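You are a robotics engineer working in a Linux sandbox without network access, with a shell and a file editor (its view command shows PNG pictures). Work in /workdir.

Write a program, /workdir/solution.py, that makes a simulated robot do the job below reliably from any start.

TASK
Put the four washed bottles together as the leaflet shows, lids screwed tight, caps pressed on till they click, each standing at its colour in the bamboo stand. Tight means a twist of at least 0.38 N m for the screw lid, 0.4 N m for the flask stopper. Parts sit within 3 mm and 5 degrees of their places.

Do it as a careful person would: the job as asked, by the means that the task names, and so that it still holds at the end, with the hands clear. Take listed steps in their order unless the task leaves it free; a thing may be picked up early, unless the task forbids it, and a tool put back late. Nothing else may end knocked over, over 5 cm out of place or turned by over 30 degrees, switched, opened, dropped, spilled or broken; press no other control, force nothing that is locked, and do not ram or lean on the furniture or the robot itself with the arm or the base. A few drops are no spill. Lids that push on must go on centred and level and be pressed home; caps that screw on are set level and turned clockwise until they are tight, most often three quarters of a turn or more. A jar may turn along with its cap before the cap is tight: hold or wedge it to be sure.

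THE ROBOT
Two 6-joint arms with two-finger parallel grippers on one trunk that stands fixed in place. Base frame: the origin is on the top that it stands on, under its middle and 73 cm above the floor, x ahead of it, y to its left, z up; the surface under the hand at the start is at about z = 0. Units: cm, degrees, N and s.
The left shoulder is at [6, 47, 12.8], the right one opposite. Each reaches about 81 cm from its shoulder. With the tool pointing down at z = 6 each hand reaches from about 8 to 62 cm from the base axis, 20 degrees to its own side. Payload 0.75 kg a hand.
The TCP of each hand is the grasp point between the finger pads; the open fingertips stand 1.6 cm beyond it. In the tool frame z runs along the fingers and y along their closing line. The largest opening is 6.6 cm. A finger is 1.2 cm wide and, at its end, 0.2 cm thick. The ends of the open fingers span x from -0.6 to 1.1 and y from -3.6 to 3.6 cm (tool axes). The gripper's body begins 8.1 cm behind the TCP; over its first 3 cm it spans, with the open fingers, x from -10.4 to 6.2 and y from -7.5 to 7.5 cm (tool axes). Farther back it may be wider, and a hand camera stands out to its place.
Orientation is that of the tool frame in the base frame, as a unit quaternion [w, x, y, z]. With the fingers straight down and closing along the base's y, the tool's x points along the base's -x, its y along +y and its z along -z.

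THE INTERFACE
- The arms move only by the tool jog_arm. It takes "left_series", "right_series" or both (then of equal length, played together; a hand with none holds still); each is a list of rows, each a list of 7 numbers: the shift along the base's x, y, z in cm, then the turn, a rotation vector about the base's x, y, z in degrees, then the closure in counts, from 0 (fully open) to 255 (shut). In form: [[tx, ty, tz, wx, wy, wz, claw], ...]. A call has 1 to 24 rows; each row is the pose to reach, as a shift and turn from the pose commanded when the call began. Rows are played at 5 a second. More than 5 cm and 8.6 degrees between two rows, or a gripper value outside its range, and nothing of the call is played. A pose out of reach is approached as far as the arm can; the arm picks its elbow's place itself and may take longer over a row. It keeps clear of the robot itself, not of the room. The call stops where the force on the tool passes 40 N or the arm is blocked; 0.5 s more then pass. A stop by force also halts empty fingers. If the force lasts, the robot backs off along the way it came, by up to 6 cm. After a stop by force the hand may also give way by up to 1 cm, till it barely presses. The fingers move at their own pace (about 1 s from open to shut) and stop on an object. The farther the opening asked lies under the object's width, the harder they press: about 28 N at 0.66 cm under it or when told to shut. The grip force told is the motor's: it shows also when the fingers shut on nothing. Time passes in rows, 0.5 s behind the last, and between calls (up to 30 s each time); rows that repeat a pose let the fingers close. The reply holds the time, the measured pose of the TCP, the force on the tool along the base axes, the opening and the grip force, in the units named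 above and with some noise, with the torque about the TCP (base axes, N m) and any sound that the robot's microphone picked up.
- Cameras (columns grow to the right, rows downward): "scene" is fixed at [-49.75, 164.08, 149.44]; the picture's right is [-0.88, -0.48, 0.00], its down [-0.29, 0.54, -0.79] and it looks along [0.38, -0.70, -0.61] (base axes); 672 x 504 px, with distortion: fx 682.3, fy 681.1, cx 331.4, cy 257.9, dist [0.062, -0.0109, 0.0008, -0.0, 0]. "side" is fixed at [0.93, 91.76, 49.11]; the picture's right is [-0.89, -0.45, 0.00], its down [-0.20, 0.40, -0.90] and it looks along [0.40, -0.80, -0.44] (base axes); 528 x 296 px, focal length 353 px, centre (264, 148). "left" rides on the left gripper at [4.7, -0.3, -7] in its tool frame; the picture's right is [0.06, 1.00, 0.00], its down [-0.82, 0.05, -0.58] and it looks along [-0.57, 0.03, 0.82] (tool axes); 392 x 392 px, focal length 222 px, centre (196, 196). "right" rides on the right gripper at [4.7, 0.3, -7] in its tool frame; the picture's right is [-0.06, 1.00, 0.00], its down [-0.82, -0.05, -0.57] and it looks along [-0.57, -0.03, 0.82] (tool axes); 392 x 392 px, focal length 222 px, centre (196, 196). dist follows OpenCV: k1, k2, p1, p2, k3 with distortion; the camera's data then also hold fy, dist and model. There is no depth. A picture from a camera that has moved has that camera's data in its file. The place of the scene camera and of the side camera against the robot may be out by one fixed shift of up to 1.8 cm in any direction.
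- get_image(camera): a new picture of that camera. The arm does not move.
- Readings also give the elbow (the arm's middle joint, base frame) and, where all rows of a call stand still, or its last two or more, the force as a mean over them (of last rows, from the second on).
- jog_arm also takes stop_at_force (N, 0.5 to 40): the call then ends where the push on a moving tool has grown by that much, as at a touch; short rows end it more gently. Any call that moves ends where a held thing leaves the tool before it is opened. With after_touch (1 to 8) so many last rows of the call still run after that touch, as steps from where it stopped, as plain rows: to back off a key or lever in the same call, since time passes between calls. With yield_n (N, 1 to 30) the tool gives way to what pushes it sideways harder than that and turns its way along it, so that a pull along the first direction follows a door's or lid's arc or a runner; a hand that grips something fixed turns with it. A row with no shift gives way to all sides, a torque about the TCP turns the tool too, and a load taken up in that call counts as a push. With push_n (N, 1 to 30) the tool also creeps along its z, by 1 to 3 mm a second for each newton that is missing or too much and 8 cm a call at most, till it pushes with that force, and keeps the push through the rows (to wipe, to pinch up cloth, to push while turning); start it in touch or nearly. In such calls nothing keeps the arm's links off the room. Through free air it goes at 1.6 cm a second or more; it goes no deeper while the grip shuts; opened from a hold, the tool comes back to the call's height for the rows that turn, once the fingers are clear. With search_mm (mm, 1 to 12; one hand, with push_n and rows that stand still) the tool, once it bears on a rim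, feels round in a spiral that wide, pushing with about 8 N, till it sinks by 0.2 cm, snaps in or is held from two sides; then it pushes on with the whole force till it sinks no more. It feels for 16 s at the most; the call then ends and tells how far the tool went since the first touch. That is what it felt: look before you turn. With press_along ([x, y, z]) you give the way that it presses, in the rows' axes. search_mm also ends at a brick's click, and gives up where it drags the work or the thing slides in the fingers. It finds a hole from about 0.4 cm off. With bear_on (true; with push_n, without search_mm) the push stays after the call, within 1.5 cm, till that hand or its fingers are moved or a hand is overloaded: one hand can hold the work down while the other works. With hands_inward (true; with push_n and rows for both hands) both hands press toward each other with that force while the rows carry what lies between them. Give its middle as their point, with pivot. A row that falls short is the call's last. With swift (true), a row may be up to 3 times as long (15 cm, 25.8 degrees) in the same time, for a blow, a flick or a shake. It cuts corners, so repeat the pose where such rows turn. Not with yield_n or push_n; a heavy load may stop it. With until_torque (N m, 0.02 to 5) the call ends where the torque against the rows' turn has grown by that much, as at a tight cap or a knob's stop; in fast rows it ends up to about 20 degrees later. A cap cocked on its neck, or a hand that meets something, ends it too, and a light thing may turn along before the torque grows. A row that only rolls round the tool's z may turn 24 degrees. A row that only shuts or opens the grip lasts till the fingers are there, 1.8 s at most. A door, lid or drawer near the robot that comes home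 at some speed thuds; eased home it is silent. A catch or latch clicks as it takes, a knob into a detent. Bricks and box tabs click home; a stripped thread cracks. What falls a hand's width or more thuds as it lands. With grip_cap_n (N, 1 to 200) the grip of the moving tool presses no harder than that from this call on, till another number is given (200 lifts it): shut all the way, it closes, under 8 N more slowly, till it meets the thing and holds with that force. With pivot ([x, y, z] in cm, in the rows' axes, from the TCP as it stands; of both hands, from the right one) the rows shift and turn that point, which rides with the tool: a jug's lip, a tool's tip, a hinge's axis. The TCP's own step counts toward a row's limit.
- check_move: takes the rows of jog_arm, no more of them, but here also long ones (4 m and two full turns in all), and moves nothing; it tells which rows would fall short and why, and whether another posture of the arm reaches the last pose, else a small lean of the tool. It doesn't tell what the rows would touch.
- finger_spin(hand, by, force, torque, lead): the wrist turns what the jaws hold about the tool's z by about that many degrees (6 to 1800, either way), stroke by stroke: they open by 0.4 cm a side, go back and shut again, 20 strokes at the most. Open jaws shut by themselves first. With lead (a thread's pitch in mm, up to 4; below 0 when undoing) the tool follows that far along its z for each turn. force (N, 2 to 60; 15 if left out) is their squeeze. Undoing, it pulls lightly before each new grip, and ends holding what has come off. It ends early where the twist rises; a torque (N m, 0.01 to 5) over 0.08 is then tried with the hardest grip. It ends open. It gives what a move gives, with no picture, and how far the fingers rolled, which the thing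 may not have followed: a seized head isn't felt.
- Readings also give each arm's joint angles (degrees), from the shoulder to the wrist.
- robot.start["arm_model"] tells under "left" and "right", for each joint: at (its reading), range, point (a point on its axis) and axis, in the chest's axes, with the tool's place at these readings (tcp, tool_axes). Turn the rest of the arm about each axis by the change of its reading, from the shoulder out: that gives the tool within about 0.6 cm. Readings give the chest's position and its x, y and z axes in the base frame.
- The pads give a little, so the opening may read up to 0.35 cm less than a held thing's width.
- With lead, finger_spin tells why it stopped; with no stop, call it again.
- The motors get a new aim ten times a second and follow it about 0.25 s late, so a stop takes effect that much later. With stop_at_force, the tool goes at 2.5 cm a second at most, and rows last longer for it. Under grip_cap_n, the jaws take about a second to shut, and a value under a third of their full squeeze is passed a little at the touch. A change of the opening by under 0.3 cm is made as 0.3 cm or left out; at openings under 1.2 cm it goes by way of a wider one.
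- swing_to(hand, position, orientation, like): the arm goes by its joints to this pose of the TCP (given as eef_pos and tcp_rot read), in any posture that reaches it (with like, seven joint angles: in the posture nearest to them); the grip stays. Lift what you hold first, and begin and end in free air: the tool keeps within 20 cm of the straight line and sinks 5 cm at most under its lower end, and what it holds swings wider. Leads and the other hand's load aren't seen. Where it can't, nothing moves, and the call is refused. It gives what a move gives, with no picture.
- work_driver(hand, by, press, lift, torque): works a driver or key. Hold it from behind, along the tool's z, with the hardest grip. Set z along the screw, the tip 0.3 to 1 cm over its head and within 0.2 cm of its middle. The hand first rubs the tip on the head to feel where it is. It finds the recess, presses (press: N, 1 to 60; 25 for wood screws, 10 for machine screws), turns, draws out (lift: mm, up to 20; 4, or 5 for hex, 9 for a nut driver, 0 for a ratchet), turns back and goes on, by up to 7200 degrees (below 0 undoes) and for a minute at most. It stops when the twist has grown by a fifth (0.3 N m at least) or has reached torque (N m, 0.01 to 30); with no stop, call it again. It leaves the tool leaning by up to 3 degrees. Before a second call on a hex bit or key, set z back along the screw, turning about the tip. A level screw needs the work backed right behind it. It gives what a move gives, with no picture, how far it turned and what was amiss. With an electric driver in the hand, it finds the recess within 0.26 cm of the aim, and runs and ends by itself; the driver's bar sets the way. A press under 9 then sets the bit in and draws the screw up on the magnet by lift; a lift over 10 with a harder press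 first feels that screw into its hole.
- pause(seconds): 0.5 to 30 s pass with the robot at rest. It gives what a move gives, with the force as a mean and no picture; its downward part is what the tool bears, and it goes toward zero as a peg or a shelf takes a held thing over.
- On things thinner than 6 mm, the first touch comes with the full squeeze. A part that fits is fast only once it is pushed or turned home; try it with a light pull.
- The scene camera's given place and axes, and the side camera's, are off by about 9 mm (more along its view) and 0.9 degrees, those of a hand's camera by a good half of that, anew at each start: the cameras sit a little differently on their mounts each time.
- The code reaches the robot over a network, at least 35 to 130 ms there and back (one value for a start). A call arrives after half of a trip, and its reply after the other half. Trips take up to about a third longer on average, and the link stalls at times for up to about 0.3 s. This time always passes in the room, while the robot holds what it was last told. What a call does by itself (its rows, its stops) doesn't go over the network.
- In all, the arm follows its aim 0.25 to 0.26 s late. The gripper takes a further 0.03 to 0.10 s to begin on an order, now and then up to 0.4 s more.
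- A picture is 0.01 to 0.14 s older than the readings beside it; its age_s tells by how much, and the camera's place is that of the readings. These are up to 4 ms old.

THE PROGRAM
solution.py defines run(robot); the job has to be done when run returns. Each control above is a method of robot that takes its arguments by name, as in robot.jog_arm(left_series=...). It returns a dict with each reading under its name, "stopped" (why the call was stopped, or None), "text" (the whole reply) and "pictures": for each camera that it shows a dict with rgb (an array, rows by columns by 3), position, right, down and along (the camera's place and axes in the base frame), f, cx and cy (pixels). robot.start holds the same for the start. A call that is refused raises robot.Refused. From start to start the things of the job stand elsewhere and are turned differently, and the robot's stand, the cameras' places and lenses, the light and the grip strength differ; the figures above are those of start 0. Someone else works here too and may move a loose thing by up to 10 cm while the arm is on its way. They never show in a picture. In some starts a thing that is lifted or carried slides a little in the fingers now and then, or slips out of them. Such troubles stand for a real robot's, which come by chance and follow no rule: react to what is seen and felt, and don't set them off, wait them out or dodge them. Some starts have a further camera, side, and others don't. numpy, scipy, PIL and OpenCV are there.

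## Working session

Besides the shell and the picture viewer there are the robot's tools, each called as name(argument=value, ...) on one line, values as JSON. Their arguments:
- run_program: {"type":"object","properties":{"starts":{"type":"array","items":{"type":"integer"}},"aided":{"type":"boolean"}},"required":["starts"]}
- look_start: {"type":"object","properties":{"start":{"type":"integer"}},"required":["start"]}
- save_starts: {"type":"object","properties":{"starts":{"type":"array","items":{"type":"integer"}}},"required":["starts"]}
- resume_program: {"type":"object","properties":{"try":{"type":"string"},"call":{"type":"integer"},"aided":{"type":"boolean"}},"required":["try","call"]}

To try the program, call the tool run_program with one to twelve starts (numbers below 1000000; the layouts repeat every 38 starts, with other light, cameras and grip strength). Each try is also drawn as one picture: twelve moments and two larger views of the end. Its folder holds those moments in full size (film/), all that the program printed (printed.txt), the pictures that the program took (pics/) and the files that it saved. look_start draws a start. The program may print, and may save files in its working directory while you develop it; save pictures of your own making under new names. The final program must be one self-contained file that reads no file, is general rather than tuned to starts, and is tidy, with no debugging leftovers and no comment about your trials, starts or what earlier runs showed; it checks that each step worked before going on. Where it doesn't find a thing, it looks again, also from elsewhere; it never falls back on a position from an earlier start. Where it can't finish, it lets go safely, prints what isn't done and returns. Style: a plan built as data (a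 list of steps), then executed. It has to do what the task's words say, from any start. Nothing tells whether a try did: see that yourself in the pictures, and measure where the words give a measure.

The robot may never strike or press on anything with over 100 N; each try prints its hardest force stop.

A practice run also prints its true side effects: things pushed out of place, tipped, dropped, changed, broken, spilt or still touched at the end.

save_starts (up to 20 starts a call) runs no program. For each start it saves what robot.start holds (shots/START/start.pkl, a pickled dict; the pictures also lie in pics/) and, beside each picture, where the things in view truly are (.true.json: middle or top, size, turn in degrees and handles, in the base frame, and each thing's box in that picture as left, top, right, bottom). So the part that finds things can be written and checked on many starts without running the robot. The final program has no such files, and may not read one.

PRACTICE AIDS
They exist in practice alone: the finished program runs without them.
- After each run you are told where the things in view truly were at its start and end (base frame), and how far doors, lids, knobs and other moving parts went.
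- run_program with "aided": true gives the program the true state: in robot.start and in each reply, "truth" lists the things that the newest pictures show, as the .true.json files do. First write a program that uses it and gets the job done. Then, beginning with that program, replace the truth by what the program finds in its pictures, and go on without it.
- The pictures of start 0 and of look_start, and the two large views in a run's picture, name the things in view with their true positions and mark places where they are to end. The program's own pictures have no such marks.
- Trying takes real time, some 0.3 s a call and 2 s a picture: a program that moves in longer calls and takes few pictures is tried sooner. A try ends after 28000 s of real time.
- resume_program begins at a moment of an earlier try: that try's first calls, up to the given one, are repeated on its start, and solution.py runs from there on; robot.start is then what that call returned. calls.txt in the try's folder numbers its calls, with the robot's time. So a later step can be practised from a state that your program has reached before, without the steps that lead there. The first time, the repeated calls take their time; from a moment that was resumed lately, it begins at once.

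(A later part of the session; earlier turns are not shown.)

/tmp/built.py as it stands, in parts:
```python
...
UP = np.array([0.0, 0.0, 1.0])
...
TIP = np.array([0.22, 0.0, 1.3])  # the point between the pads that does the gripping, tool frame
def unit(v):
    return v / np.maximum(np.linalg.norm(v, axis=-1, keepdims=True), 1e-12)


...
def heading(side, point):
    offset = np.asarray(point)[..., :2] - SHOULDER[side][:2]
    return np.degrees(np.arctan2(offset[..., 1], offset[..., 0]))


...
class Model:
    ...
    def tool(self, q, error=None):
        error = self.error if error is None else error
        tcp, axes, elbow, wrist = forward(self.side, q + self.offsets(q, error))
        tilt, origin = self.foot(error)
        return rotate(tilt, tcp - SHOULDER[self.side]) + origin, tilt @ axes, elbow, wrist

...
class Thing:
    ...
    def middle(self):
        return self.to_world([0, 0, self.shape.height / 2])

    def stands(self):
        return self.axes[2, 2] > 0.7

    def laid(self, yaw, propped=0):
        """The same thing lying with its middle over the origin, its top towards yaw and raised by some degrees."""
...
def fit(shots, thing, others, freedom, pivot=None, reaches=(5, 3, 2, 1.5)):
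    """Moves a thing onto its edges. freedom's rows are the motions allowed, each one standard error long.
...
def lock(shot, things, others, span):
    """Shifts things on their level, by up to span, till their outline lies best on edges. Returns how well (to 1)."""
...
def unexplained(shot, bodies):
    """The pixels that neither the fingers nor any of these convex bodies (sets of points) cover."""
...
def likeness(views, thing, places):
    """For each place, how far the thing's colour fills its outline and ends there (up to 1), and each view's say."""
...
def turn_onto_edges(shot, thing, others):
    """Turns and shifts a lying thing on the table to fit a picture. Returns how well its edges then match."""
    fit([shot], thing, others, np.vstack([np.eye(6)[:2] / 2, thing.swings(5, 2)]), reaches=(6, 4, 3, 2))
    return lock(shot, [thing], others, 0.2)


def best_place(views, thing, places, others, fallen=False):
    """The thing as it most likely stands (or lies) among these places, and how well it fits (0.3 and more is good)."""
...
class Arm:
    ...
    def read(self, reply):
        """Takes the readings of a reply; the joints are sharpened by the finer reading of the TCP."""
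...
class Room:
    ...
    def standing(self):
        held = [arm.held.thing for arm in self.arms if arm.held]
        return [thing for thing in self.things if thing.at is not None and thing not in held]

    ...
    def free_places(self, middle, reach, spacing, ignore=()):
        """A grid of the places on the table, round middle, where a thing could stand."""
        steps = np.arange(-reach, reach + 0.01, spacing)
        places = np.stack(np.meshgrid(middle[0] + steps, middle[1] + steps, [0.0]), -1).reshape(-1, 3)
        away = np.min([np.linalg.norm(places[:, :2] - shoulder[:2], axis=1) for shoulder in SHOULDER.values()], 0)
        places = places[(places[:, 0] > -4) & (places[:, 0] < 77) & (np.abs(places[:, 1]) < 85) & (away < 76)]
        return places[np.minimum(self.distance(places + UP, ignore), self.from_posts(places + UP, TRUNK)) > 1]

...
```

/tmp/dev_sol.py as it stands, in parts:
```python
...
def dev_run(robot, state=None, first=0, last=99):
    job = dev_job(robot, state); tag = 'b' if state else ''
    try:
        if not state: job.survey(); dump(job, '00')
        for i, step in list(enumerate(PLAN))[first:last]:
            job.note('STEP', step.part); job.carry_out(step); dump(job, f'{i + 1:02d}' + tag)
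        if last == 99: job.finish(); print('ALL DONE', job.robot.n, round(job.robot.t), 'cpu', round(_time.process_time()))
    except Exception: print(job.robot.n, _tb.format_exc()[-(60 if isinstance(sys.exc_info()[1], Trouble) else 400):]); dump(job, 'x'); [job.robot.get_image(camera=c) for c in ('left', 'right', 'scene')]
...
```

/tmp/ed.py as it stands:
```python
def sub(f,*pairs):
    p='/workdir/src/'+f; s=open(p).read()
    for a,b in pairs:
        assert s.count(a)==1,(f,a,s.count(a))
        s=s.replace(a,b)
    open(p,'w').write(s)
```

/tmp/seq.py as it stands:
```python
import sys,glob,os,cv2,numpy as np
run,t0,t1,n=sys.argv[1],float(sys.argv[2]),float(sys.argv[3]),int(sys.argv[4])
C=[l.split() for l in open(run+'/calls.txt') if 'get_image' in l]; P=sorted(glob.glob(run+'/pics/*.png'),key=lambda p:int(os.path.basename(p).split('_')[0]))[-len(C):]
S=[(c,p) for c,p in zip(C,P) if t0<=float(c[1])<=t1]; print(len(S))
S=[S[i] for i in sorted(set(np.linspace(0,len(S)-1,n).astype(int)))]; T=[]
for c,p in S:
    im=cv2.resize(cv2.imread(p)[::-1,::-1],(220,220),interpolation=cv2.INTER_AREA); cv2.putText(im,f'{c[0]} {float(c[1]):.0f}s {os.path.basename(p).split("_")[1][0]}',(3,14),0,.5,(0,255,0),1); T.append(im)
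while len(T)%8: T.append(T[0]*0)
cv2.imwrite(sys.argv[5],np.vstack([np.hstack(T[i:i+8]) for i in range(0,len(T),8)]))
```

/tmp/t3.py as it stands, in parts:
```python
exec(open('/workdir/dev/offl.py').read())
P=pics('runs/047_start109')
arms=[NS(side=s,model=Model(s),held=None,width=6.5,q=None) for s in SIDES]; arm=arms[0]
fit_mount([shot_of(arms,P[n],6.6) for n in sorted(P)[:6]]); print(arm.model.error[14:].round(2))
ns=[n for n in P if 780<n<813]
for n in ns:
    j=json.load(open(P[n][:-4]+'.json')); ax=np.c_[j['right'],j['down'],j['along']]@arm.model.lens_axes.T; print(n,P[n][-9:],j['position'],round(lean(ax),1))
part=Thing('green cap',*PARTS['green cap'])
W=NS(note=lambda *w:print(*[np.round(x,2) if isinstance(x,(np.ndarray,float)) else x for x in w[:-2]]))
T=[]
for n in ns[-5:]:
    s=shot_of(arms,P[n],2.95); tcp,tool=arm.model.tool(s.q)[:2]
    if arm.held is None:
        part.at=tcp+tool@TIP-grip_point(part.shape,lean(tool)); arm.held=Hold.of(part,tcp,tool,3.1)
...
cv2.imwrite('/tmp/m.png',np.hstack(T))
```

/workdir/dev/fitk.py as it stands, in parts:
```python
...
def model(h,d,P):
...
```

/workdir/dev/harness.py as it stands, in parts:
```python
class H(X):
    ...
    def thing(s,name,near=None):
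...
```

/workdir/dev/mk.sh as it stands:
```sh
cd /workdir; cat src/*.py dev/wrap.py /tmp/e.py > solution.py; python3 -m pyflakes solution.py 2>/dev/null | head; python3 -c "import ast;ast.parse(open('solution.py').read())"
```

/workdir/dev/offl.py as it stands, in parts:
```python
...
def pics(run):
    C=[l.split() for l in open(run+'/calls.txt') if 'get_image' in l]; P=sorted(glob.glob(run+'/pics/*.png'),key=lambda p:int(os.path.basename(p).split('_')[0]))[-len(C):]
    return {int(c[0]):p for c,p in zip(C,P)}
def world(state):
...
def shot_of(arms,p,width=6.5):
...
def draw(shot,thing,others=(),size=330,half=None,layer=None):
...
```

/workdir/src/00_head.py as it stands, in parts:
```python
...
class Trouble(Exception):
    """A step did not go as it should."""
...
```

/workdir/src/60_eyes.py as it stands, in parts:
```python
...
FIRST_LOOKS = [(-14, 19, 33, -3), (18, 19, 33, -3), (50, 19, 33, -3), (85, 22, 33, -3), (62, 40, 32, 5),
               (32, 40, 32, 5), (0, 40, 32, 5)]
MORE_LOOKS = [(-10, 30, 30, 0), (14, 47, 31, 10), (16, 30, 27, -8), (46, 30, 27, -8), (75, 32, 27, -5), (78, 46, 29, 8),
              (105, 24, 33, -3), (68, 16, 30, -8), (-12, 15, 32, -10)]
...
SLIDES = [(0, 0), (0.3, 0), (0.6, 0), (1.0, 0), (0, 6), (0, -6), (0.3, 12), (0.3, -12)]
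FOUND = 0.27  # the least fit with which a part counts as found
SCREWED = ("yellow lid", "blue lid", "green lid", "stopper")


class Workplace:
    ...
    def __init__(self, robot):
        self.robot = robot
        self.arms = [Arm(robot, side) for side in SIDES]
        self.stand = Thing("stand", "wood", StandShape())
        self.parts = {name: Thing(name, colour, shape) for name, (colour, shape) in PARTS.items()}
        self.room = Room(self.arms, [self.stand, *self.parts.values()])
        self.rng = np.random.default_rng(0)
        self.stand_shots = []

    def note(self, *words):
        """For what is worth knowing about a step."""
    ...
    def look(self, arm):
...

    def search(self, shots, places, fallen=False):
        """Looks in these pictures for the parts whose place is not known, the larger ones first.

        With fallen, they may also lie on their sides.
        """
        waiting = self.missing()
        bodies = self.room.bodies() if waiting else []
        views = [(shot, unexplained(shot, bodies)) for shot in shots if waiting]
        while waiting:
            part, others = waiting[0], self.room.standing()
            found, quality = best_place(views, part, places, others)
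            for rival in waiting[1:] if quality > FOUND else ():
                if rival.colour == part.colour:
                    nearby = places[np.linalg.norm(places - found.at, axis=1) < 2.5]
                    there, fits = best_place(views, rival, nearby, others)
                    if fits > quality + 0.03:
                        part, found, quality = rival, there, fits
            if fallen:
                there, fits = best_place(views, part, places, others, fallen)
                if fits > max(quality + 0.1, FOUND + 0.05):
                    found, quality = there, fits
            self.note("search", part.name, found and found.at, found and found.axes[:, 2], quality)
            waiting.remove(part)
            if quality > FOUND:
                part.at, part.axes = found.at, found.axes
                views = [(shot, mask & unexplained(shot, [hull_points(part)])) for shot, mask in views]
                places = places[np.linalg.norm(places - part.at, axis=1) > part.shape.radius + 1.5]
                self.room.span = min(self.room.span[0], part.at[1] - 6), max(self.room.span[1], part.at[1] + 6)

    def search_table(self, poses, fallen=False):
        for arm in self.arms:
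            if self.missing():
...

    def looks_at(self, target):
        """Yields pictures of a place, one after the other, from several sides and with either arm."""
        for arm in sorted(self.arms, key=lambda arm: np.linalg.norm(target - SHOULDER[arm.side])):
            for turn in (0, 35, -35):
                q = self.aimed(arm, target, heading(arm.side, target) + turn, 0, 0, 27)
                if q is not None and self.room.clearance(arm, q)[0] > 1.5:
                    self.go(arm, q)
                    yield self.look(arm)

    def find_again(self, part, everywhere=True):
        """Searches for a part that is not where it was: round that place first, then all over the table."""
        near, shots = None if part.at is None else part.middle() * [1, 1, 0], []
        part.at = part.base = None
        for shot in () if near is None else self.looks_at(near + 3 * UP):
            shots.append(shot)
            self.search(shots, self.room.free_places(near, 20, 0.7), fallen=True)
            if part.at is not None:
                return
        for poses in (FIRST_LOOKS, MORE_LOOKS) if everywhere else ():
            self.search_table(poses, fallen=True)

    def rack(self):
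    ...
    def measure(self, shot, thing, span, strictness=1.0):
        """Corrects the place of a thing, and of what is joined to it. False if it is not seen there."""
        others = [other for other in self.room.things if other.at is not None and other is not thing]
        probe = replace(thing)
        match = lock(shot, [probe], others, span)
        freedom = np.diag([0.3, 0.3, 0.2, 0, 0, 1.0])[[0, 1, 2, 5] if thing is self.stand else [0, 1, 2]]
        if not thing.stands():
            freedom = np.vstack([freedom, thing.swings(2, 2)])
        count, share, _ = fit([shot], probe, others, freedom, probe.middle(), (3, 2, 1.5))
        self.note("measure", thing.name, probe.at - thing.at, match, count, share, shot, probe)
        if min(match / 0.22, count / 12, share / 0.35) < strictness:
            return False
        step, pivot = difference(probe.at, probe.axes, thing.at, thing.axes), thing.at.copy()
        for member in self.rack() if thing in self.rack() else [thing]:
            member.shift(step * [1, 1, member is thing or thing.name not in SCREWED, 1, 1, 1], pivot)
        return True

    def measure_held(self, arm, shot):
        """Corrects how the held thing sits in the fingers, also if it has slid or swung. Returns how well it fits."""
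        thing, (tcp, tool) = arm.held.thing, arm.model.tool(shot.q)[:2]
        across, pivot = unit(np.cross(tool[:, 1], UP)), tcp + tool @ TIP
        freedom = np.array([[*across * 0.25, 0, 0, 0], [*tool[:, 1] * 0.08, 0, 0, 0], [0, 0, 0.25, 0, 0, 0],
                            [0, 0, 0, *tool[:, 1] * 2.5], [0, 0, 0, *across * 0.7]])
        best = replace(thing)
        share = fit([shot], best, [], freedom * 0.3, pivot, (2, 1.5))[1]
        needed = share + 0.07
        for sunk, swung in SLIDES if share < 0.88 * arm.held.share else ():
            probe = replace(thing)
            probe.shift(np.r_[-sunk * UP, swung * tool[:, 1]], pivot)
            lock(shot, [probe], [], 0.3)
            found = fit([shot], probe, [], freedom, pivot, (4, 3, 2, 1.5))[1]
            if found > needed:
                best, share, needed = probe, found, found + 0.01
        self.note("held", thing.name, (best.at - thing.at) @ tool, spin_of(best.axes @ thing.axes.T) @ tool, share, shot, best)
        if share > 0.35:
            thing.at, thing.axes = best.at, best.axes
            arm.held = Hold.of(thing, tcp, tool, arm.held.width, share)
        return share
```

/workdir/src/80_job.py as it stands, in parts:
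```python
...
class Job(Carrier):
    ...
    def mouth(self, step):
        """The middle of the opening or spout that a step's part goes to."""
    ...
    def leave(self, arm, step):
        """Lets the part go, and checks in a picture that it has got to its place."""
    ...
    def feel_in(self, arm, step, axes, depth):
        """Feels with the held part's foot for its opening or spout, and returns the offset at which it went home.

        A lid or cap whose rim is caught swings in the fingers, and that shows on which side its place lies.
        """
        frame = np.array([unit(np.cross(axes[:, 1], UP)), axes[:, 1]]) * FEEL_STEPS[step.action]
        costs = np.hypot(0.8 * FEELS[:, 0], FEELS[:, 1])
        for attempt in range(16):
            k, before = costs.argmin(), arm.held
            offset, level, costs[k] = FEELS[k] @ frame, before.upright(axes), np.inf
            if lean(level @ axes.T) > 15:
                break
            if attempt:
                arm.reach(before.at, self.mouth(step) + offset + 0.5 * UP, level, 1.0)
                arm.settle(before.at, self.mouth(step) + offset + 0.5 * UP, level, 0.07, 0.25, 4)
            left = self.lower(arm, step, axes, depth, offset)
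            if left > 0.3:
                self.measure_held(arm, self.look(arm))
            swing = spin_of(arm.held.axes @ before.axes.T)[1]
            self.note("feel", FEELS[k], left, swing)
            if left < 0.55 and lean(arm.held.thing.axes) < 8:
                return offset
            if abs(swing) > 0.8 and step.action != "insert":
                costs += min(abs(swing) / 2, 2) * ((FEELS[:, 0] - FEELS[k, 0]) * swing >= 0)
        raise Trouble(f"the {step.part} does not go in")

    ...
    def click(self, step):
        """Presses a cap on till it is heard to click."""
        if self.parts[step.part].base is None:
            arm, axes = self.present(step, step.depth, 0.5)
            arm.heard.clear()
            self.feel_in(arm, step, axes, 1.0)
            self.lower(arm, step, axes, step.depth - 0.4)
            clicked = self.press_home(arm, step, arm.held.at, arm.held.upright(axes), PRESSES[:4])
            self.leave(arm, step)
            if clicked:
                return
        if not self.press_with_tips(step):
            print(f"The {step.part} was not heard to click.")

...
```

```bash
cd /workdir; python3 - <<'E'
exec(open('/tmp/ed.py').read())
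sub('60_eyes.py',
('''    def measure_held(self, arm, shot):
        """Corrects how the held thing sits in the fingers, also if it has slid or swung. Returns how well it fits."""
        thing, (tcp, tool) = arm.held.thing, arm.model.tool(shot.q)[:2]
        across, pivot = unit(np.cross(tool[:, 1], UP)), tcp + tool @ TIP
''','''    def measure_held(self, arm, shot, touched=False):
        """Corrects how the held thing sits in the fingers, also if it has slid or swung. Returns how well it fits.

        The outline of an upright cap hardly shows a swing, so none is looked for unless it has touched something.
        """
        thing, (tcp, tool) = arm.held.thing, arm.model.tool(shot.q)[:2]
        across, pivot = unit(np.cross(tool[:, 1], UP)), tcp + tool @ TIP
        hinge = tool[:, 1] * (touched or not (isinstance(thing.shape, Cap) and thing.stands()))
'''),
('[0, 0, 0, *tool[:, 1] * 2.5], [0, 0, 0, *across * 0.7]])','[0, 0, 0, *hinge * 2.5], [0, 0, 0, *across * 0.7]])'),
('np.r_[-sunk * UP, swung * tool[:, 1]]','np.r_[-sunk * UP, swung * hinge]'),
('''FOUND = 0.27  # the least fit with which a part counts as found
''','''FOUND = 0.27  # the least fit with which a part counts as found
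FAINT = 0.12  # the least fit with which a colourless part is worth a closer look
'''),
('''        self.stand_shots = []
''','''        self.stand_shots = []
        self.glimpses = []  # places where a missing part may have been seen
'''),
('''                self.room.span = min(self.room.span[0], part.at[1] - 6), max(self.room.span[1], part.at[1] + 6)
''','''                self.room.span = min(self.room.span[0], part.at[1] - 6), max(self.room.span[1], part.at[1] + 6)
            elif fallen and quality > FAINT and part.colour == "plain":
                self.glimpses.append((quality, found.middle()))
'''),
('''    def looks_at(self, target):
        """Yields pictures of a place, one after the other, from several sides and with either arm."""
''','''    def looks_at(self, target, height=27):
        """Yields pictures of a place, one after the other, from several sides and with either arm."""
'''),
('heading(arm.side, target) + turn, 0, 0, 27)','heading(arm.side, target) + turn, 0, 0, height)'),
('''    def find_again(self, part, everywhere=True):
        """Searches for a part that is not where it was: round that place first, then all over the table."""
        near, shots = None if part.at is None else part.middle() * [1, 1, 0], []
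        part.at = part.base = None
        for shot in () if near is None else self.looks_at(near + 3 * UP):
            shots.append(shot)
            self.search(shots, self.room.free_places(near, 20, 0.7), fallen=True)
            if part.at is not None:
                return
        for poses in (FIRST_LOOKS, MORE_LOOKS) if everywhere else ():
            self.search_table(poses, fallen=True)
''','''    def search_round(self, part, middle, reach, height):
        """Looks from this height, and from more and more sides, for a missing part within reach of middle."""
        shots = []
        for shot in self.looks_at(np.r_[middle[:2], 3], height):
            shots.append(shot)
            self.search(shots, self.room.free_places(middle, reach, height / 39), fallen=True)
            if part.at is not None:
                return

    def look_closer(self, part):
        """Takes the camera down to the places where a part that is still missing was seen best."""
        glimpses, visited = sorted(self.glimpses, key=lambda glimpse: -glimpse[0]), []
        for _, place in glimpses:
            if part.at is None and len(visited) < 2 and all(np.linalg.norm(place - other) > 4 for other in visited):
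                visited.append(place)
                with suppress(Trouble):
                    self.search_round(part, place, 5, 12)
        self.glimpses.clear()

    def find_again(self, part, everywhere=True):
        """Searches for a part that is not where it was: round that place first, then all over the table."""
        near = None if part.at is None else part.middle()
        part.at = part.base = None
        if near is not None:
            self.search_round(part, near, 20, 27)
            self.look_closer(part)
        for poses in (FIRST_LOOKS, MORE_LOOKS) if everywhere else ():
            self.search_table(poses, fallen=True)
            self.look_closer(part)
'''))
sub('80_job.py',
('''            if left > 0.3:
                self.measure_held(arm, self.look(arm))
''','''            if left > 0.3:
                self.measure_held(arm, self.look(arm), touched=True)
'''),
('''PRESSES[:4])
            self.leave(arm, step)
''','''PRESSES[:4])
            if not clicked and arm.held.thing.at[2] > self.mouth(step)[2] - step.depth + 0.8:
                raise Trouble(f"the {step.part} jams on its way down")
            self.leave(arm, step)
'''))
E
python3 /tmp/t3.py | tail -10
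cat > /tmp/e.py <<'E'
TRU = False
def run(robot): dev_run(robot, '/workdir/runs/049_start110/state_05.pkl', first=5, last=6)
E
sh dev/mk.sh
```

```text
held green cap [-0.09 -0.01 -0.12] [ 0.31 -0.    0.06] 0.92
796 0.3136829105536739
held green cap [0.   0.01 0.01] [-0.01 -0.   -0.  ] 0.94
798 1.4494510778591916
held green cap [ 0.    0.   -0.01] [-0.01 -0.   -0.  ] 0.78
802 5.379983369679753
held green cap [ 0.03 -0.01 -0.01] [-0.01 -0.   -0.  ] 0.5
805 16.52323208513627
held green cap [0.06 0.   0.4 ] [-0.09 -0.   -0.05] 0.59
812 18.584247027352617
```

resume_program(try="047_start110", call=172, aided=true)

```text
start 110: the program ran to its end; ended at 980 s after 472 calls; force stops 0; side effects: none; picture: runs/050_start110/film.png
truly, at the start (base frame, cm): bamboo bottle stand middle [37.6, -1.3, 1.7], turned -90.0 degrees; infuser bottle middle [52.2, 26.8, 8.0], turned -45.0 degrees; fruit basket middle [27.1, -37.1, 4.9], turned 58.0 degrees; pip sieve middle [41.9, -28.4, 1.3], turned 173.0 degrees; mixer bottle middle [65.2, -36.9, 7.5], turned -6.0 degrees; wire mixing ball middle [15.8, 15.3, 1.8], turned -72.0 degrees; strainer middle [50.0, -44.4, 1.3], turned 140.0 degrees; tea flask middle [58.2, 36.2, 8.3], turned -115.0 degrees; tea basket middle [42.0, 23.8, 3.6], turned -15.0 degrees; filter bottle middle [56.0, -30.8, 8.5], turned 7.0 degrees; filter holder middle [16.1, 7.6, 4.1], turned -65.0 degrees; carbon filter middle [17.3, -54.9, 2.6], turned -31.0 degrees; screw lid middle [18.2, -25.0, 2.3], turned 167.0 degrees; spout cap middle [22.8, 9.7, 1.0], turned 17.0 degrees; screw lid middle [23.2, 25.8, 2.2], turned 66.0 degrees; spout cap middle [14.7, -4.7, 1.0], turned 105.0 degrees
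truly, at the end (base frame, cm): bamboo bottle stand middle [37.6, -1.3, 1.7], turned -90.0 degrees; infuser bottle middle [38.0, 12.2, 8.8], turned -68.0 degrees; fruit basket middle [27.1, -37.1, 4.9], turned 58.0 degrees; pip sieve middle [41.9, -28.4, 1.3], turned 173.0 degrees; mixer bottle middle [38.1, 3.1, 8.3], turned 42.0 degrees; wire mixing ball middle [15.8, 15.3, 1.8], turned -72.0 degrees; strainer middle [50.0, -44.4, 1.3], turned 140.0 degrees; tea flask middle [37.9, -5.8, 9.1], turned -162.0 degrees; tea basket middle [48.1, 27.0, 1.8], turned -55.0 degrees; filter bottle middle [37.7, -14.9, 9.3], turned 34.0 degrees; filter holder middle [37.7, -14.9, 14.9], turned -101.0 degrees; carbon filter middle [17.3, -54.9, 2.6], turned -31.0 degrees; screw lid middle [18.2, -25.0, 2.3], turned 167.0 degrees; spout cap middle [22.8, 9.7, 1.0], turned 17.0 degrees; screw lid middle [23.2, 25.8, 2.2], turned 66.0 degrees; spout cap middle [14.7, -4.7, 1.0], turned 105.0 degrees
Trouble: the tea basket was not found.
Trouble: the tea basket was not found.
Trouble: the tea basket was not found.
Trouble: the tea basket was not found.
Trouble: the tea basket was not found.
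Trouble: the tea basket was not found.
641 {step.part}")
<run_path>.Trouble: gave up on the tea basket
```

```bash
cd /workdir; head -40 runs/050_start110/notes.txt | cut -c1-160; python3 /tmp/seq.py runs/050_start110 220 262 16 /tmp/m.png
```

```text
 173  221.2 STEP tea basket
 173  221.2 plan tea basket 6.06 left 40.00 None
 175  222.0 measure tea basket [0.36 -0.05 0.11] 0.04 10.79 0.06 
 177  225.0 search tea basket [44.95 25.81 0.00] [0.00 0.00 1.00] 0.13
 179  227.5 search tea basket [44.95 25.39 0.00] [0.00 0.00 1.00] 0.13
 181  231.3 search tea basket [44.88 25.77 0.00] [0.00 0.00 1.00] 0.12
 184  239.8 search tea basket [44.88 25.77 0.00] [0.00 0.00 1.00] 0.12
 187  248.9 search tea basket [45.59 26.51 0.00] [0.00 0.00 1.00] 0.12
 189  251.6 search tea basket [46.60 26.82 0.00] [0.00 0.00 1.00] 0.14
 191  255.6 search tea basket [46.69 26.81 0.00] [0.00 0.00 1.00] 0.11
 206  275.2 search tea basket [68.56 80.29 0.00] [0.00 0.00 1.00] 0.14
 222  300.3 search tea basket [61.65 -50.14 0.00] [0.00 0.00 1.00] 0.08
 242  331.6 search tea basket [48.70 28.36 0.00] [0.00 0.00 1.00] 0.11
 262  362.5 search tea basket [0.16 -36.44 0.00] [0.00 0.00 1.00] 0.07
 262  362.5 TROUBLE the tea basket was not found
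 265  375.9 measure stand [0.03 0.10 -0.01] 0.69 66.12 0.91 | true [0.39 0.19 0.01] tilt 0 yaw -90.0
 281  395.4 search tea basket [68.71 80.29 0.00] [0.00 0.00 1.00] 0.13
 297  419.1 search tea basket [66.38 -50.27 0.00] [0.00 0.00 1.00] 0.09
 317  448.7 search tea basket [49.49 28.15 0.00] [0.00 0.00 1.00] 0.10
 337  479.2 search tea basket [0.16 -36.44 0.00] [0.00 0.00 1.00] 0.07
 337  479.2 TROUBLE the tea basket was not found
 339  491.7 measure stand [-0.02 -0.11 0.04] 0.73 90.72 0.93 | true [0.42 0.30 -0.04] tilt 0 yaw -90.0
 355  511.1 search tea basket [45.11 25.96 0.00] [0.00 0.00 1.00] 0.09
 371  535.8 search tea basket [61.74 -50.26 0.00] [0.00 0.00 1.00] 0.09
 391  566.7 search tea basket [48.97 28.46 0.00] [0.00 0.00 1.00] 0.11
 411  598.0 search tea basket [0.01 -36.58 0.00] [0.00 0.00 1.00] 0.07
 411  598.0 TROUBLE the tea basket was not found
 413  610.4 measure stand [0.02 0.08 -0.04] 0.69 72.06 0.95 | true [0.39 0.22 0.04] tilt 0 yaw -90.0
 429  629.9 search tea basket [45.27 25.77 0.00] [0.00 0.00 1.00] 0.09
 445  654.8 search tea basket [66.22 -50.42 0.00] [0.00 0.00 1.00] 0.09
 465  685.9 search tea basket [49.00 28.47 0.00] [0.00 0.00 1.00] 0.11
 485  715.8 search tea basket [0.16 -36.44 0.00] [0.00 0.00 1.00] 0.07
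 485  715.8 TROUBLE the tea basket was not found
 487  728.4 measure stand [0.07 0.03 0.02] 0.72 67.30 0.93 | true [0.32 0.19 -0.02] tilt 0 yaw -90.0
 503  748.0 search tea basket [69.00 80.58 0.00] [0.00 0.00 1.00] 0.11
 519  772.5 search tea basket [66.12 -50.27 0.00] [0.00 0.00 1.00] 0.10
 539  803.3 search tea basket [49.07 28.42 0.00] [0.00 0.00 1.00] 0.12
 559  834.6 search tea basket [71.68 -75.00 0.00] [0.00 0.00 1.00] 0.07
 562  848.3 search tea basket [48.45 28.20 0.00] [0.00 0.00 1.00] 0.11
 564  850.9 search tea basket [48.43 27.96 0.00] [0.00 0.00 1.00] 0.11
9
```

View /tmp/m.png

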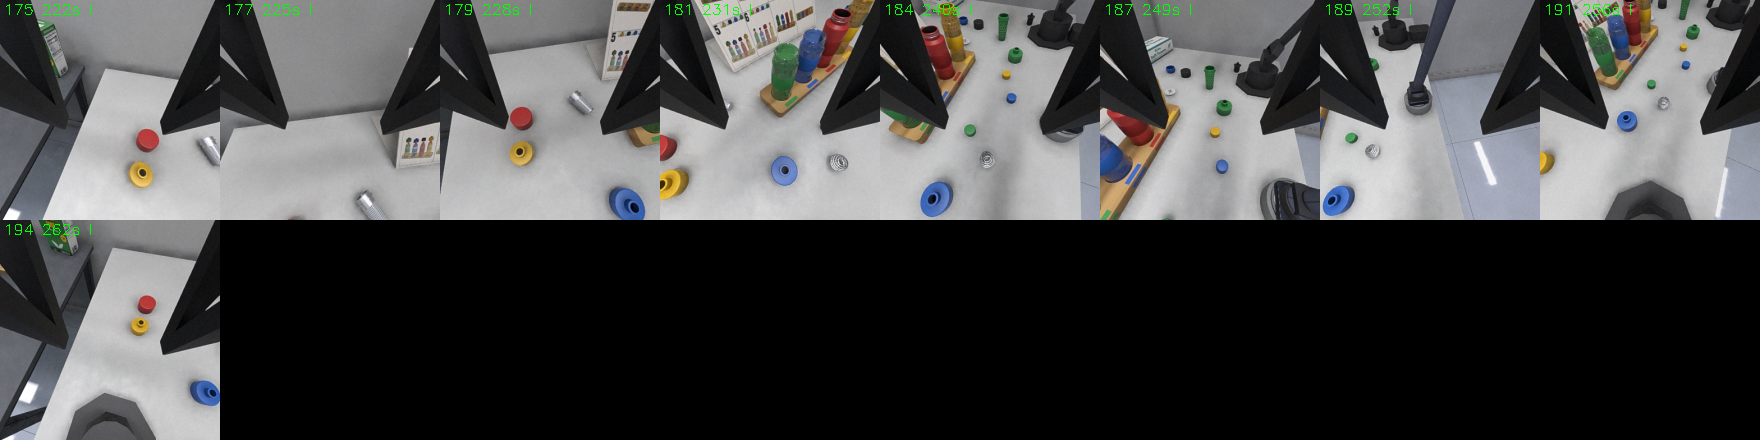

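```bash
cd /workdir; ls runs/050_start110/pics/*.png | head -12 | xargs -n1 basename | tr '\n' ' '; grep -c get_image runs/050_start110/calls.txt; ls runs/050_start110/pics/*.png | wc -l; sed -n '170,178p' runs/050_start110/calls.txt; tail -4 runs/050_start110/calls.txt;  ls runs/050_start110/pics/*.png | tail -4
```

```text
206_left.png 209_left.png 211_left.png 213_left.png 217_right.png 220_left.png 222_left.png 225_left.png 228_left.png 230_left.png 232_left.png 234_left.png 266
211
170 213.5 s get_image
171 216.8 s jog_arm
172 220.1 s jog_arm
173 221.2 s pause
174 222.0 s jog_arm
175 222.1 s get_image
176 225.0 s jog_arm
177 225.1 s get_image
178 227.5 s jog_arm
641 970.5 s get_image
642 979.3 s get_image
643 979.4 s get_image
644 979.5 s get_image
runs/050_start110/pics/698_right.png
runs/050_start110/pics/699_left.png
runs/050_start110/pics/700_right.png
runs/050_start110/pics/701_scene.png
```

```bash
cd /workdir; python3 - <<'E'
s=open('dev/offl.py').read()
s=s.replace("    return {int(c[0]):p for c,p in zip(C,P)}","    return {int(c[0]):p for c,p in zip(C[-len(P):],P)}")
open('dev/offl.py','w').write(s)
s=open('/tmp/seq.py').read()
s=s.replace("S=[(c,p) for c,p in zip(C,P)","S=[(c,p) for c,p in zip(C[-len(P):],P)")
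open('/tmp/seq.py','w').write(s)
E
cat > /tmp/t1.py <<'E'
exec(open('/workdir/dev/offl.py').read())
arms,room,T=world('runs/049_start110/state_05.pkl'); P=pics('runs/050_start110')
part=T['tea basket']; part.at=None
shots=[shot_of(arms,P[n]) for n in (175,187,189,191)]
bodies=room.bodies(); others=room.standing()
L=part.laid(30); L=replace(L,at=L.at+[47.9,26.7,0]); F=[]
for s in shots:
    views=[(s,unexplained(s,bodies))]; places=room.free_places([45,26],5,.3)
    f,q=best_place(views,part,places,others,True); print(np.round(f.middle(),1),np.round(f.axes[:,2],2),round(q,3))
    sc,say=likeness(views,replace(L,at=np.zeros(3)),L.at[None])
    p=replace(L); m=lock(s,[p],others,1.0); m2=turn_onto_edges(s,p,others); c,sh,_=fit([s],p,others,np.diag([.3,.3,.2,0,0,0])[:3],p.middle(),(3,2,1.5))
    print('   ',round(np.linalg.norm(s.eye-L.middle())),np.round([sc[0],say[0,0],m,m2,c,sh],2),np.round(p.middle(),1)); F.append(p)
def rid(s): return (255*np.linalg.norm(s.ridges,axis=2)).astype(np.uint8)
cv2.imwrite('/tmp/m.png',np.vstack([np.hstack([draw(s,f,layer=g(s)) for s,f in zip(shots,F)]) for g in (lambda s:None,lambda s:s.tints['plain'],rid)]))
E
python3 /tmp/t1.py
```

```text
[48.7 27.6  2.7] [-0.91 -0.06  0.42] 0.238
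    18 [ 0.52  1.    0.38  0.46 96.38  0.65] [48.  26.8  1.8]
[48.  26.5  1.6] [0.86 0.51 0.07] 0.207
    17 [ 0.61  1.    0.27  0.35 92.42  0.66] [47.9 26.6  1.7]
[47.9 26.8  1.7] [0.89 0.45 0.1 ] 0.304
    17 [ 0.74  1.    0.31  0.33 97.38  0.63] [47.9 26.7  1.7]
[48.2 26.   1.9] [0.91 0.4  0.14] 0.169
    17 [ 0.63  1.    0.2   0.27 79.49  0.58] [47.8 26.6  1.7]
```

View /tmp/m.png

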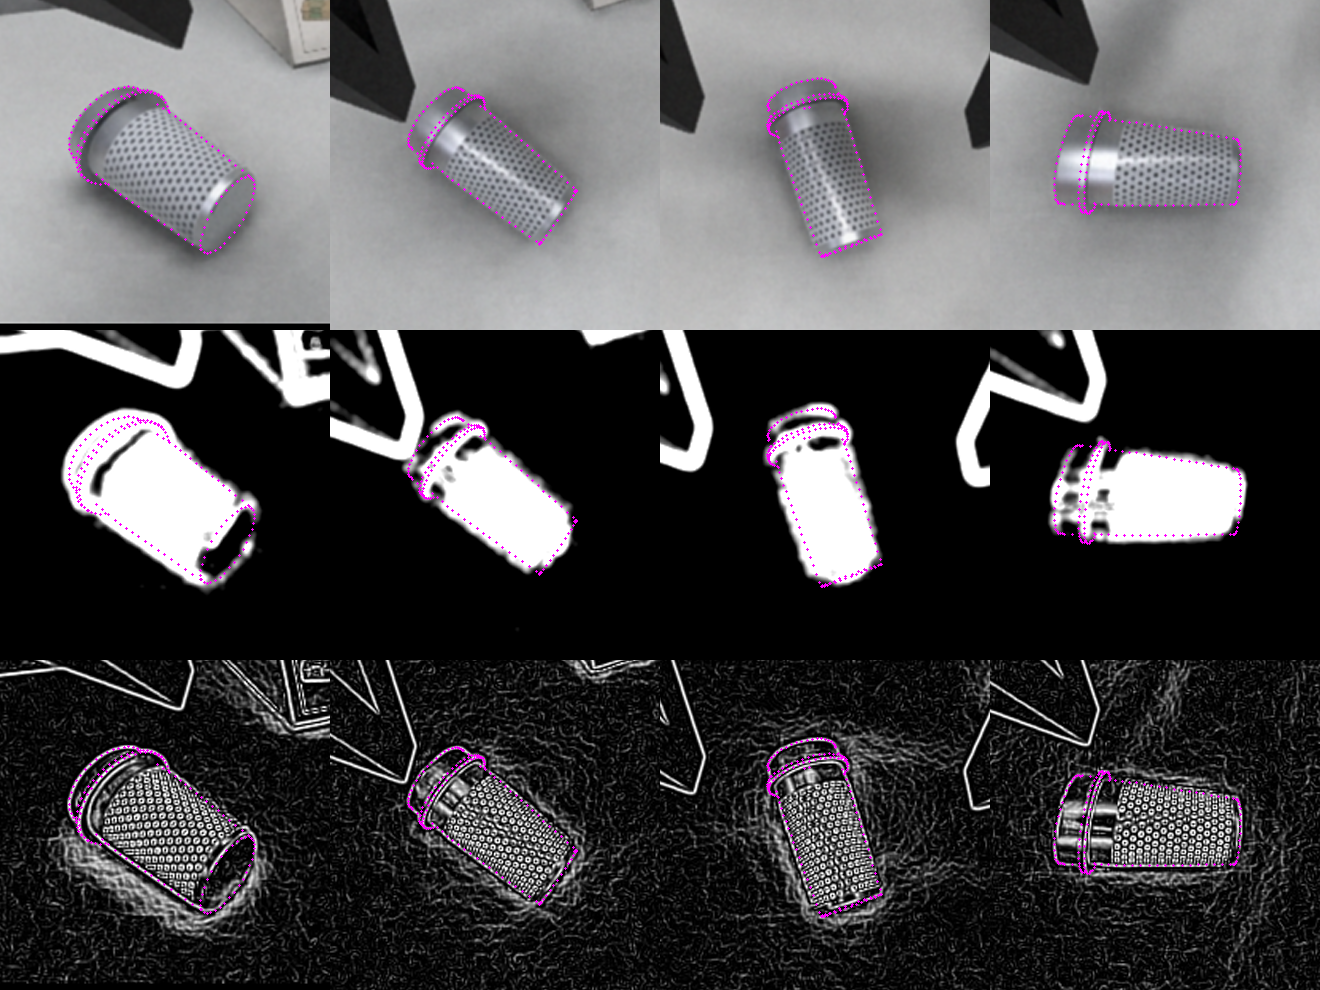

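```bash
cd /workdir; python3 - <<'E'
exec(open('/tmp/ed.py').read())
sub('60_eyes.py',
('''    def search(self, shots, places, fallen=False):
        """Looks in these pictures for the parts whose place is not known, the larger ones first.

        With fallen, they may also lie on their sides.
        """
''','''    def search(self, shots, places, fallen=False, least=FOUND):
        """Looks in these pictures for the parts whose place is not known, the larger ones first.

        With fallen, they may also lie on their sides. A part counts as found if it fits better than least.
        """
'''),
('for rival in waiting[1:] if quality > FOUND else ():','for rival in waiting[1:] if quality > least else ():'),
('''                if fits > max(quality + 0.1, FOUND + 0.05):
                    found, quality = there, fits
''','''                if part.colour == "plain" and max(fits, quality) > FAINT:
                    self.glimpses.append((max(fits, quality), (there if fits > quality else found).middle()))
                if fits > max(quality + 0.37 * least, 1.18 * least):
                    found, quality = there, fits
'''),
('''            if quality > FOUND:
                part.at''','''            if quality > least:
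                part.at'''),
('''            elif fallen and quality > FAINT and part.colour == "plain":
                self.glimpses.append((quality, found.middle()))
''',''),
('''    def search_round(self, part, middle, reach, height):
        """Looks from this height, and from more and more sides, for a missing part within reach of middle."""
        shots = []
        for shot in self.looks_at(np.r_[middle[:2], 3], height):
            shots.append(shot)
            self.search(shots, self.room.free_places(middle, reach, height / 39), fallen=True)
            if part.at is not None:
                return

    def look_closer(self, part):
        """Takes the camera down to the places where a part that is still missing was seen best."""
        glimpses, visited = sorted(self.glimpses, key=lambda glimpse: -glimpse[0]), []
        for _, place in glimpses:
            if part.at is None and len(visited) < 2 and all(np.linalg.norm(place - other) > 4 for other in visited):
                visited.append(place)
                with suppress(Trouble):
                    self.search_round(part, place, 5, 12)
        self.glimpses.clear()

    def find_again(self, part, everywhere=True):
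        """Searches for a part that is not where it was: round that place first, then all over the table."""
        near = None if part.at is None else part.middle()
        part.at = part.base = None
        if near is not None:
            self.search_round(part, near, 20, 27)
            self.look_closer(part)
        for poses''','''    def look_closer(self, part):
        """Takes the camera down to the two places where a part that is still missing was glimpsed best."""
        visited = []
        for _, place in sorted(self.glimpses, key=lambda glimpse: -glimpse[0]):
            if part.at is None and len(visited) < 2 and all(np.linalg.norm(place - other) > 4 for other in visited):
                visited.append(place)
                with suppress(Trouble):
                    shots = list(islice(self.looks_at(place, 12), 3))
                    self.search(shots, self.room.free_places(place, 5, 0.35), True, FOUND_CLOSE)
        self.glimpses.clear()

    def find_again(self, part, everywhere=True):
        """Searches for a part that is not where it was: round that place first, then all over the table."""
        near, shots = None if part.at is None else part.middle() * [1, 1, 0], []
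        part.at = part.base = None
        for shot in () if near is None else self.looks_at(near + 3 * UP):
            shots.append(shot)
            self.search(shots, self.room.free_places(near, 20, 0.7), fallen=True)
            if part.at is not None:
                break
        self.look_closer(part)
        for poses'''),
('''FAINT = 0.12  # the least fit with which a colourless part is worth a closer look
''','''FAINT = 0.11  # the least with which a colourless part is worth a closer look
FOUND_CLOSE = 0.17  # and the least with which it counts as found after that
'''),
('''        if min(match / 0.22, count / 12, share / 0.35) < strictness:''','''        if min(match / (0.17 if thing.colour == "plain" else 0.22), count / 12, share / 0.35) < strictness:'''))
E
cat > /tmp/t1.py <<'E'
exec(open('/workdir/dev/offl.py').read())
arms,room,T=world('runs/049_start110/state_05.pkl'); P=pics('runs/050_start110')
part=T['tea basket']; part.at=None
bodies=room.bodies(); others=room.standing()
for ns in ((187,189,191),(187,189),(187,191),(191,),(175,191),(562,564,566)):
    views=[(s,unexplained(s,bodies)) for s in [shot_of(arms,P[n]) for n in ns]]; places=room.free_places([47,26],5,.35)
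    for name in ('tea basket','pip sieve','wire ball'):
      for fallen in (False,True):
        f,q=best_place(views,T[name],places,others,fallen); print(ns,name,fallen,f and np.round(f.middle(),1),f and np.round(f.axes[:,2],2),round(q,3))
E
python3 /tmp/t1.py
```

```text
(187, 189, 191) tea basket False [46.8 27.   3.6] [0. 0. 1.] 0.103
(187, 189, 191) tea basket True [47.6 26.7  2. ] [0.87 0.46 0.2 ] 0.224
(187, 189, 191) pip sieve False [46.5 25.7  1.2] [0. 0. 1.] 0.178
(187, 189, 191) pip sieve True [49.2 27.6  2.1] [-0.87 -0.49  0.07] 0.162
(187, 189, 191) wire ball False [46.  25.7  1.8] [0. 0. 1.] 0.224
(187, 189, 191) wire ball True [45.9 25.6  1.9] [-0.95  0.    0.31] 0.221
(187, 189) tea basket False [46.5 26.8  3.6] [0. 0. 1.] 0.139
(187, 189) tea basket True [47.9 26.6  1.7] [0.89 0.45 0.1 ] 0.311
(187, 189) pip sieve False [46.3 25.6  1.2] [0. 0. 1.] 0.208
(187, 189) pip sieve True [49.8 28.2  2.1] [0.83 0.55 0.06] 0.182
(187, 189) wire ball False [45.8 25.7  1.8] [0. 0. 1.] 0.244
(187, 189) wire ball True [45.9 25.7  1.9] [-0.99 -0.    0.15] 0.222
(187, 191) tea basket False [46.8 26.9  3.6] [0. 0. 1.] 0.093
(187, 191) tea basket True [47.9 26.6  1.7] [0.89 0.45 0.1 ] 0.24
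(187, 191) pip sieve False [46.3 25.6  1.2] [0. 0. 1.] 0.184
(187, 191) pip sieve True [49.1 26.5  2.2] [-0.98  0.19  0.09] 0.135
(187, 191) wire ball False [46.1 25.7  1.8] [0. 0. 1.] 0.208
(187, 191) wire ball True [45.9 25.6  1.9] [-0.95  0.    0.31] 0.224
(191,) tea basket False [46.3 26.5  3.6] [0. 0. 1.] 0.094
(191,) tea basket True [48.  26.2  2.3] [0.83 0.48 0.29] 0.168
(191,) pip sieve False [46.2 25.7  1.2] [0. 0. 1.] 0.154
(191,) pip sieve True [49.8 27.6  2.1] [ 0.94  0.34 -0.1 ] 0.124
(191,) wire ball False [48.7 27.   1.8] [0. 0. 1.] 0.162
(191,) wire ball True [46.1 25.6  1.9] [-0.99 -0.    0.16] 0.218
(175, 191) tea basket False [46.7 26.6  3.6] [0. 0. 1.] 0.06
(175, 191) tea basket True [48.2 26.7  1.8] [0.87 0.48 0.12] 0.25
(175, 191) pip sieve False [46.2 25.9  1.2] [0. 0. 1.] 0.176
(175, 191) pip sieve True [50.5 27.9  2.1] [-0.94 -0.34  0.05] 0.194
(175, 191) wire ball False [49.8 27.4  1.8] [0. 0. 1.] 0.225
(175, 191) wire ball True [49.1 27.8  1.9] [-0.99  0.    0.17] 0.261
(562, 564, 566) tea basket False [48.5 28.   3.6] [0. 0. 1.] 0.107
(562, 564, 566) tea basket True [47.8 26.6  1.7] [0.88 0.46 0.1 ] 0.208
(562, 564, 566) pip sieve False [47.1 26.1  1.2] [0. 0. 1.] 0.154
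(562, 564, 566) pip sieve True [48.9 27.9  2.1] [-0.29  0.96  0.04] 0.142
(562, 564, 566) wire ball False [46.  25.8  1.8] [0. 0. 1.] 0.182
(562, 564, 566) wire ball True [46.1 25.9  1.9] [-0.8   0.58  0.15] 0.207
```

```bash
cd /workdir; python3 - <<'E'
exec(open('/tmp/ed.py').read())
sub('60_eyes.py',
('''FAINT = 0.11  # the least with which a colourless part is worth a closer look
FOUND_CLOSE = 0.17  # and the least with which it counts as found after that
''','''DULL = ("tea basket",)  # parts that hardly stand out from the table
FAINT = 0.11  # the least fit with which one of these is worth a closer look
FOUND_CLOSE = 0.155  # and the least with which it counts as found after that
'''),
('if part.colour == "plain" and max(fits, quality) > FAINT:','if part.name in DULL and max(fits, quality) > FAINT:'),
('(0.17 if thing.colour == "plain" else 0.22)','(0.17 if thing.name in DULL else 0.22)'))
E
sh dev/mk.sh
```

```text
(no output)
```

resume_program(try="047_start110", call=172, aided=true)

```text
start 110: the program ran to its end; ended at 962 s after 464 calls; force stops 0; side effects: none; picture: runs/051_start110/film.png
truly, at the start (base frame, cm): bamboo bottle stand middle [37.6, -1.3, 1.7], turned -90.0 degrees; infuser bottle middle [52.2, 26.8, 8.0], turned -45.0 degrees; fruit basket middle [27.1, -37.1, 4.9], turned 58.0 degrees; pip sieve middle [41.9, -28.4, 1.3], turned 173.0 degrees; mixer bottle middle [65.2, -36.9, 7.5], turned -6.0 degrees; wire mixing ball middle [15.8, 15.3, 1.8], turned -72.0 degrees; strainer middle [50.0, -44.4, 1.3], turned 140.0 degrees; tea flask middle [58.2, 36.2, 8.3], turned -115.0 degrees; tea basket middle [42.0, 23.8, 3.6], turned -15.0 degrees; filter bottle middle [56.0, -30.8, 8.5], turned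 7.0 degrees; filter holder middle [16.1, 7.6, 4.1], turned -65.0 degrees; carbon filter middle [17.3, -54.9, 2.6], turned -31.0 degrees; screw lid middle [18.2, -25.0, 2.3], turned 167.0 degrees; spout cap middle [22.8, 9.7, 1.0], turned 17.0 degrees; screw lid middle [23.2, 25.8, 2.2], turned 66.0 degrees; spout cap middle [14.7, -4.7, 1.0], turned 105.0 degrees
truly, at the end (base frame, cm): bamboo bottle stand middle [37.6, -1.3, 1.7], turned -90.0 degrees; infuser bottle middle [38.0, 12.2, 8.8], turned -68.0 degrees; fruit basket middle [27.1, -37.1, 4.9], turned 58.0 degrees; pip sieve middle [41.9, -28.4, 1.3], turned 173.0 degrees; mixer bottle middle [38.1, 3.1, 8.3], turned 42.0 degrees; wire mixing ball middle [15.8, 15.3, 1.8], turned -72.0 degrees; strainer middle [50.0, -44.4, 1.3], turned 140.0 degrees; tea flask middle [37.9, -5.8, 9.1], turned -162.0 degrees; tea basket middle [48.1, 27.0, 1.8], turned -55.0 degrees; filter bottle middle [37.7, -14.9, 9.3], turned 34.0 degrees; filter holder middle [37.7, -14.9, 14.9], turned -101.0 degrees; carbon filter middle [17.3, -54.9, 2.6], turned -31.0 degrees; screw lid middle [18.2, -25.0, 2.3], turned 167.0 degrees; spout cap middle [22.8, 9.7, 1.0], turned 17.0 degrees; screw lid middle [23.2, 25.8, 2.2], turned 66.0 degrees; spout cap middle [14.7, -4.7, 1.0], turned 105.0 degrees
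Trouble: the tea basket was not found.
Trouble: the tea basket was not found.
Trouble: the tea basket was not found.
Trouble: the tea basket was not found.
Trouble: the tea basket was not found.
Trouble: the tea basket was not found.
633 {step.part}")
<run_path>.Trouble: gave up on the tea basket
```

```bash
cd /workdir; head -22 runs/051_start110/notes.txt | cut -c1-160; head -24 runs/051_start110/log.txt | cut -c1-130
```

```text
 173  221.2 STEP tea basket
 173  221.2 plan tea basket 6.06 left 40.00 None
 175  222.0 measure tea basket [0.37 -0.04 0.11] 0.04 11.74 0.07 
 177  225.0 search tea basket [44.97 25.87 0.00] [0.00 0.00 1.00] 0.13
 179  227.5 search tea basket [44.71 25.53 0.00] [0.00 0.00 1.00] 0.14
 181  231.3 search tea basket [44.92 25.66 0.00] [0.00 0.00 1.00] 0.12
 184  239.8 search tea basket [44.92 25.66 0.00] [0.00 0.00 1.00] 0.12
 191  254.0 search tea basket [48.46 27.45 0.00] [0.00 0.00 1.00] 0.09
 206  273.4 search tea basket [68.13 80.00 0.00] [0.00 0.00 1.00] 0.13
 222  298.1 search tea basket [61.60 -50.20 0.00] [0.00 0.00 1.00] 0.10
 222  298.1 search tea basket None None 0.00
 222  298.1 search tea basket None None 0.00
 242  328.5 search tea basket [48.93 28.46 0.00] [0.00 0.00 1.00] 0.11
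 262  359.9 search tea basket [0.44 -36.16 0.00] [0.00 0.00 1.00] 0.07
 262  359.9 search tea basket None None 0.00
 262  359.9 search tea basket None None 0.00
 262  359.9 TROUBLE the tea basket was not found
 265  372.8 measure stand [0.00 0.04 -0.01] 0.72 71.42 0.92 | true [0.42 0.25 0.01] tilt 0 yaw -90.0
 281  392.3 search tea basket [68.71 80.29 0.00] [0.00 0.00 1.00] 0.12
 297  416.5 search tea basket [66.15 -50.40 0.00] [0.00 0.00 1.00] 0.11
 297  416.5 search tea basket None None 0.00
 297  416.5 search tea basket None None 0.00
174 t222.0 jog_arm left rows 1 {} p [39.84, 24.41, 11.15] F [-5.2, 2.8, 0.0] T [-0.01, -0.06, -0.03] w 6.39 None 
176 t225.0 jog_arm left rows 11 {} p [40.8, 25.15, 26.62] F [-6.2, 4.6, -4.7] T [-0.08, -0.09, -0.03] w 6.39 None 
178 t227.5 jog_arm left rows 7 {} p [39.79, 23.55, 26.7] F [-6.1, 4.2, -4.9] T [-0.05, -0.09, -0.01] w 6.39 None 
180 t231.3 jog_arm left rows 12 {} p [41.93, 26.2, 26.72] F [-7.0, 3.0, -4.2] T [-0.05, -0.11, -0.02] w 6.39 None 
182 t235.4 jog_arm left rows 12 {} p [24.37, 47.43, 32.97] F [3.2, -0.6, 4.5] T [0.01, -0.13, -0.02] w 6.39 None 
183 t239.8 jog_arm right rows 19 {} p [32.37, 4.41, 26.21] F [-3.1, -7.1, -4.6] T [-0.18, 0.05, -0.02] w 6.6 None 
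185 t245.3 jog_arm right rows 19 {} p [24.88, -46.51, 32.92] F [3.5, 0.2, 3.8] T [0.05, -0.16, 0.01] w 6.6 None 
186 t248.7 jog_arm left rows 14 {} p [48.84, 26.85, 11.56] F [-6.8, 3.1, -0.1] T [0.1, 0.12, -0.01] w 6.39 None 
188 t250.8 jog_arm left rows 7 {} p [48.92, 27.48, 11.6] F [6.7, -2.9, -0.2] T [0.04, 0.05, -0.03] w 6.39 None 
190 t254.0 jog_arm left rows 12 {} p [48.75, 26.3, 11.66] F [-7.1, 4.8, -0.8] T [-0.11, -0.1, 0.03] w 6.39 None 
192 t258.9 jog_arm left rows 14 {} p [24.52, 47.74, 33.06] F [3.8, -0.4, 3.4] T [-0.03, -0.14, -0.03] w 6.39 None 
193 t260.3 jog_arm left rows 4 {} p [24.76, 52.21, 32.78] F [-3.5, -1.1, -5.2] T [0.07, -0.14, -0.04] w 6.39 None 
195 t262.2 jog_arm left rows 6 {} p [24.8, 41.3, 32.78] F [1.7, -0.5, 2.7] T [0.0, 0.14, -0.01] w 6.39 None 
197 t264.1 jog_arm left rows 6 {} p [19.04, 32.66, 32.91] F [2.9, -3.1, 3.0] T [-0.1, -0.14, 0.04] w 6.39 None 
199 t266.3 jog_arm left rows 7 {} p [8.46, 24.47, 32.59] F [0.3, 3.9, -4.2] T [0.08, 0.01, -0.01] w 6.39 None 
201 t268.6 jog_arm left rows 8 {} p [25.37, 11.49, 31.6] F [-4.1, 7.3, -5.3] T [0.12, 0.08, 0.03] w 6.39 None 
203 t270.9 jog_arm left rows 8 {} p [40.35, 25.79, 31.66] F [0.4, 0.2, -3.6] T [-0.09, -0.08, -0.02] w 6.39 None 
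205 t273.4 jog_arm left rows 9 {} p [46.59, 47.64, 31.87] F [-7.0, -0.5, -5.7] T [0.05, -0.14, 0.04] w 6.39 None 
207 t282.6 jog_arm left rows 9 {} p [24.42, 47.57, 32.84] F [3.1, 0.1, 3.7] T [-0.03, -0.13, 0.01] w 6.39 None 
208 t283.4 jog_arm right rows 1 {} p [24.56, -46.62, 32.86] F [-3.3, 0.7, -5.0] T [-0.01, -0.15, -0.06] w 6.6 None 
209 t284.8 jog_arm right rows 4 {} p [25.37, -51.34, 32.87] F [-1.9, 0.9, -3.6] T [-0.02, -0.18, 0.0] w 6.6 None 
211 t286.7 jog_arm right rows 6 {} p [24.53, -40.6, 32.91] F [3.2, 0.6, 2.5] T [0.06, -0.01, -0.01] w 6.6 None 
213 t288.6 jog_arm right rows 6 {} p [18.42, -31.35, 32.93] F [-2.1, -2.2, -3.8] T [-0.05, 0.02, -0.01] w 6.6 None 
215 t290.8 jog_arm right rows 7 {} p [7.56, -24.15, 32.83] F [0.3, -3.2, -2.4] T [-0.14, -0.02, -0.03] w 6.6 None 
```

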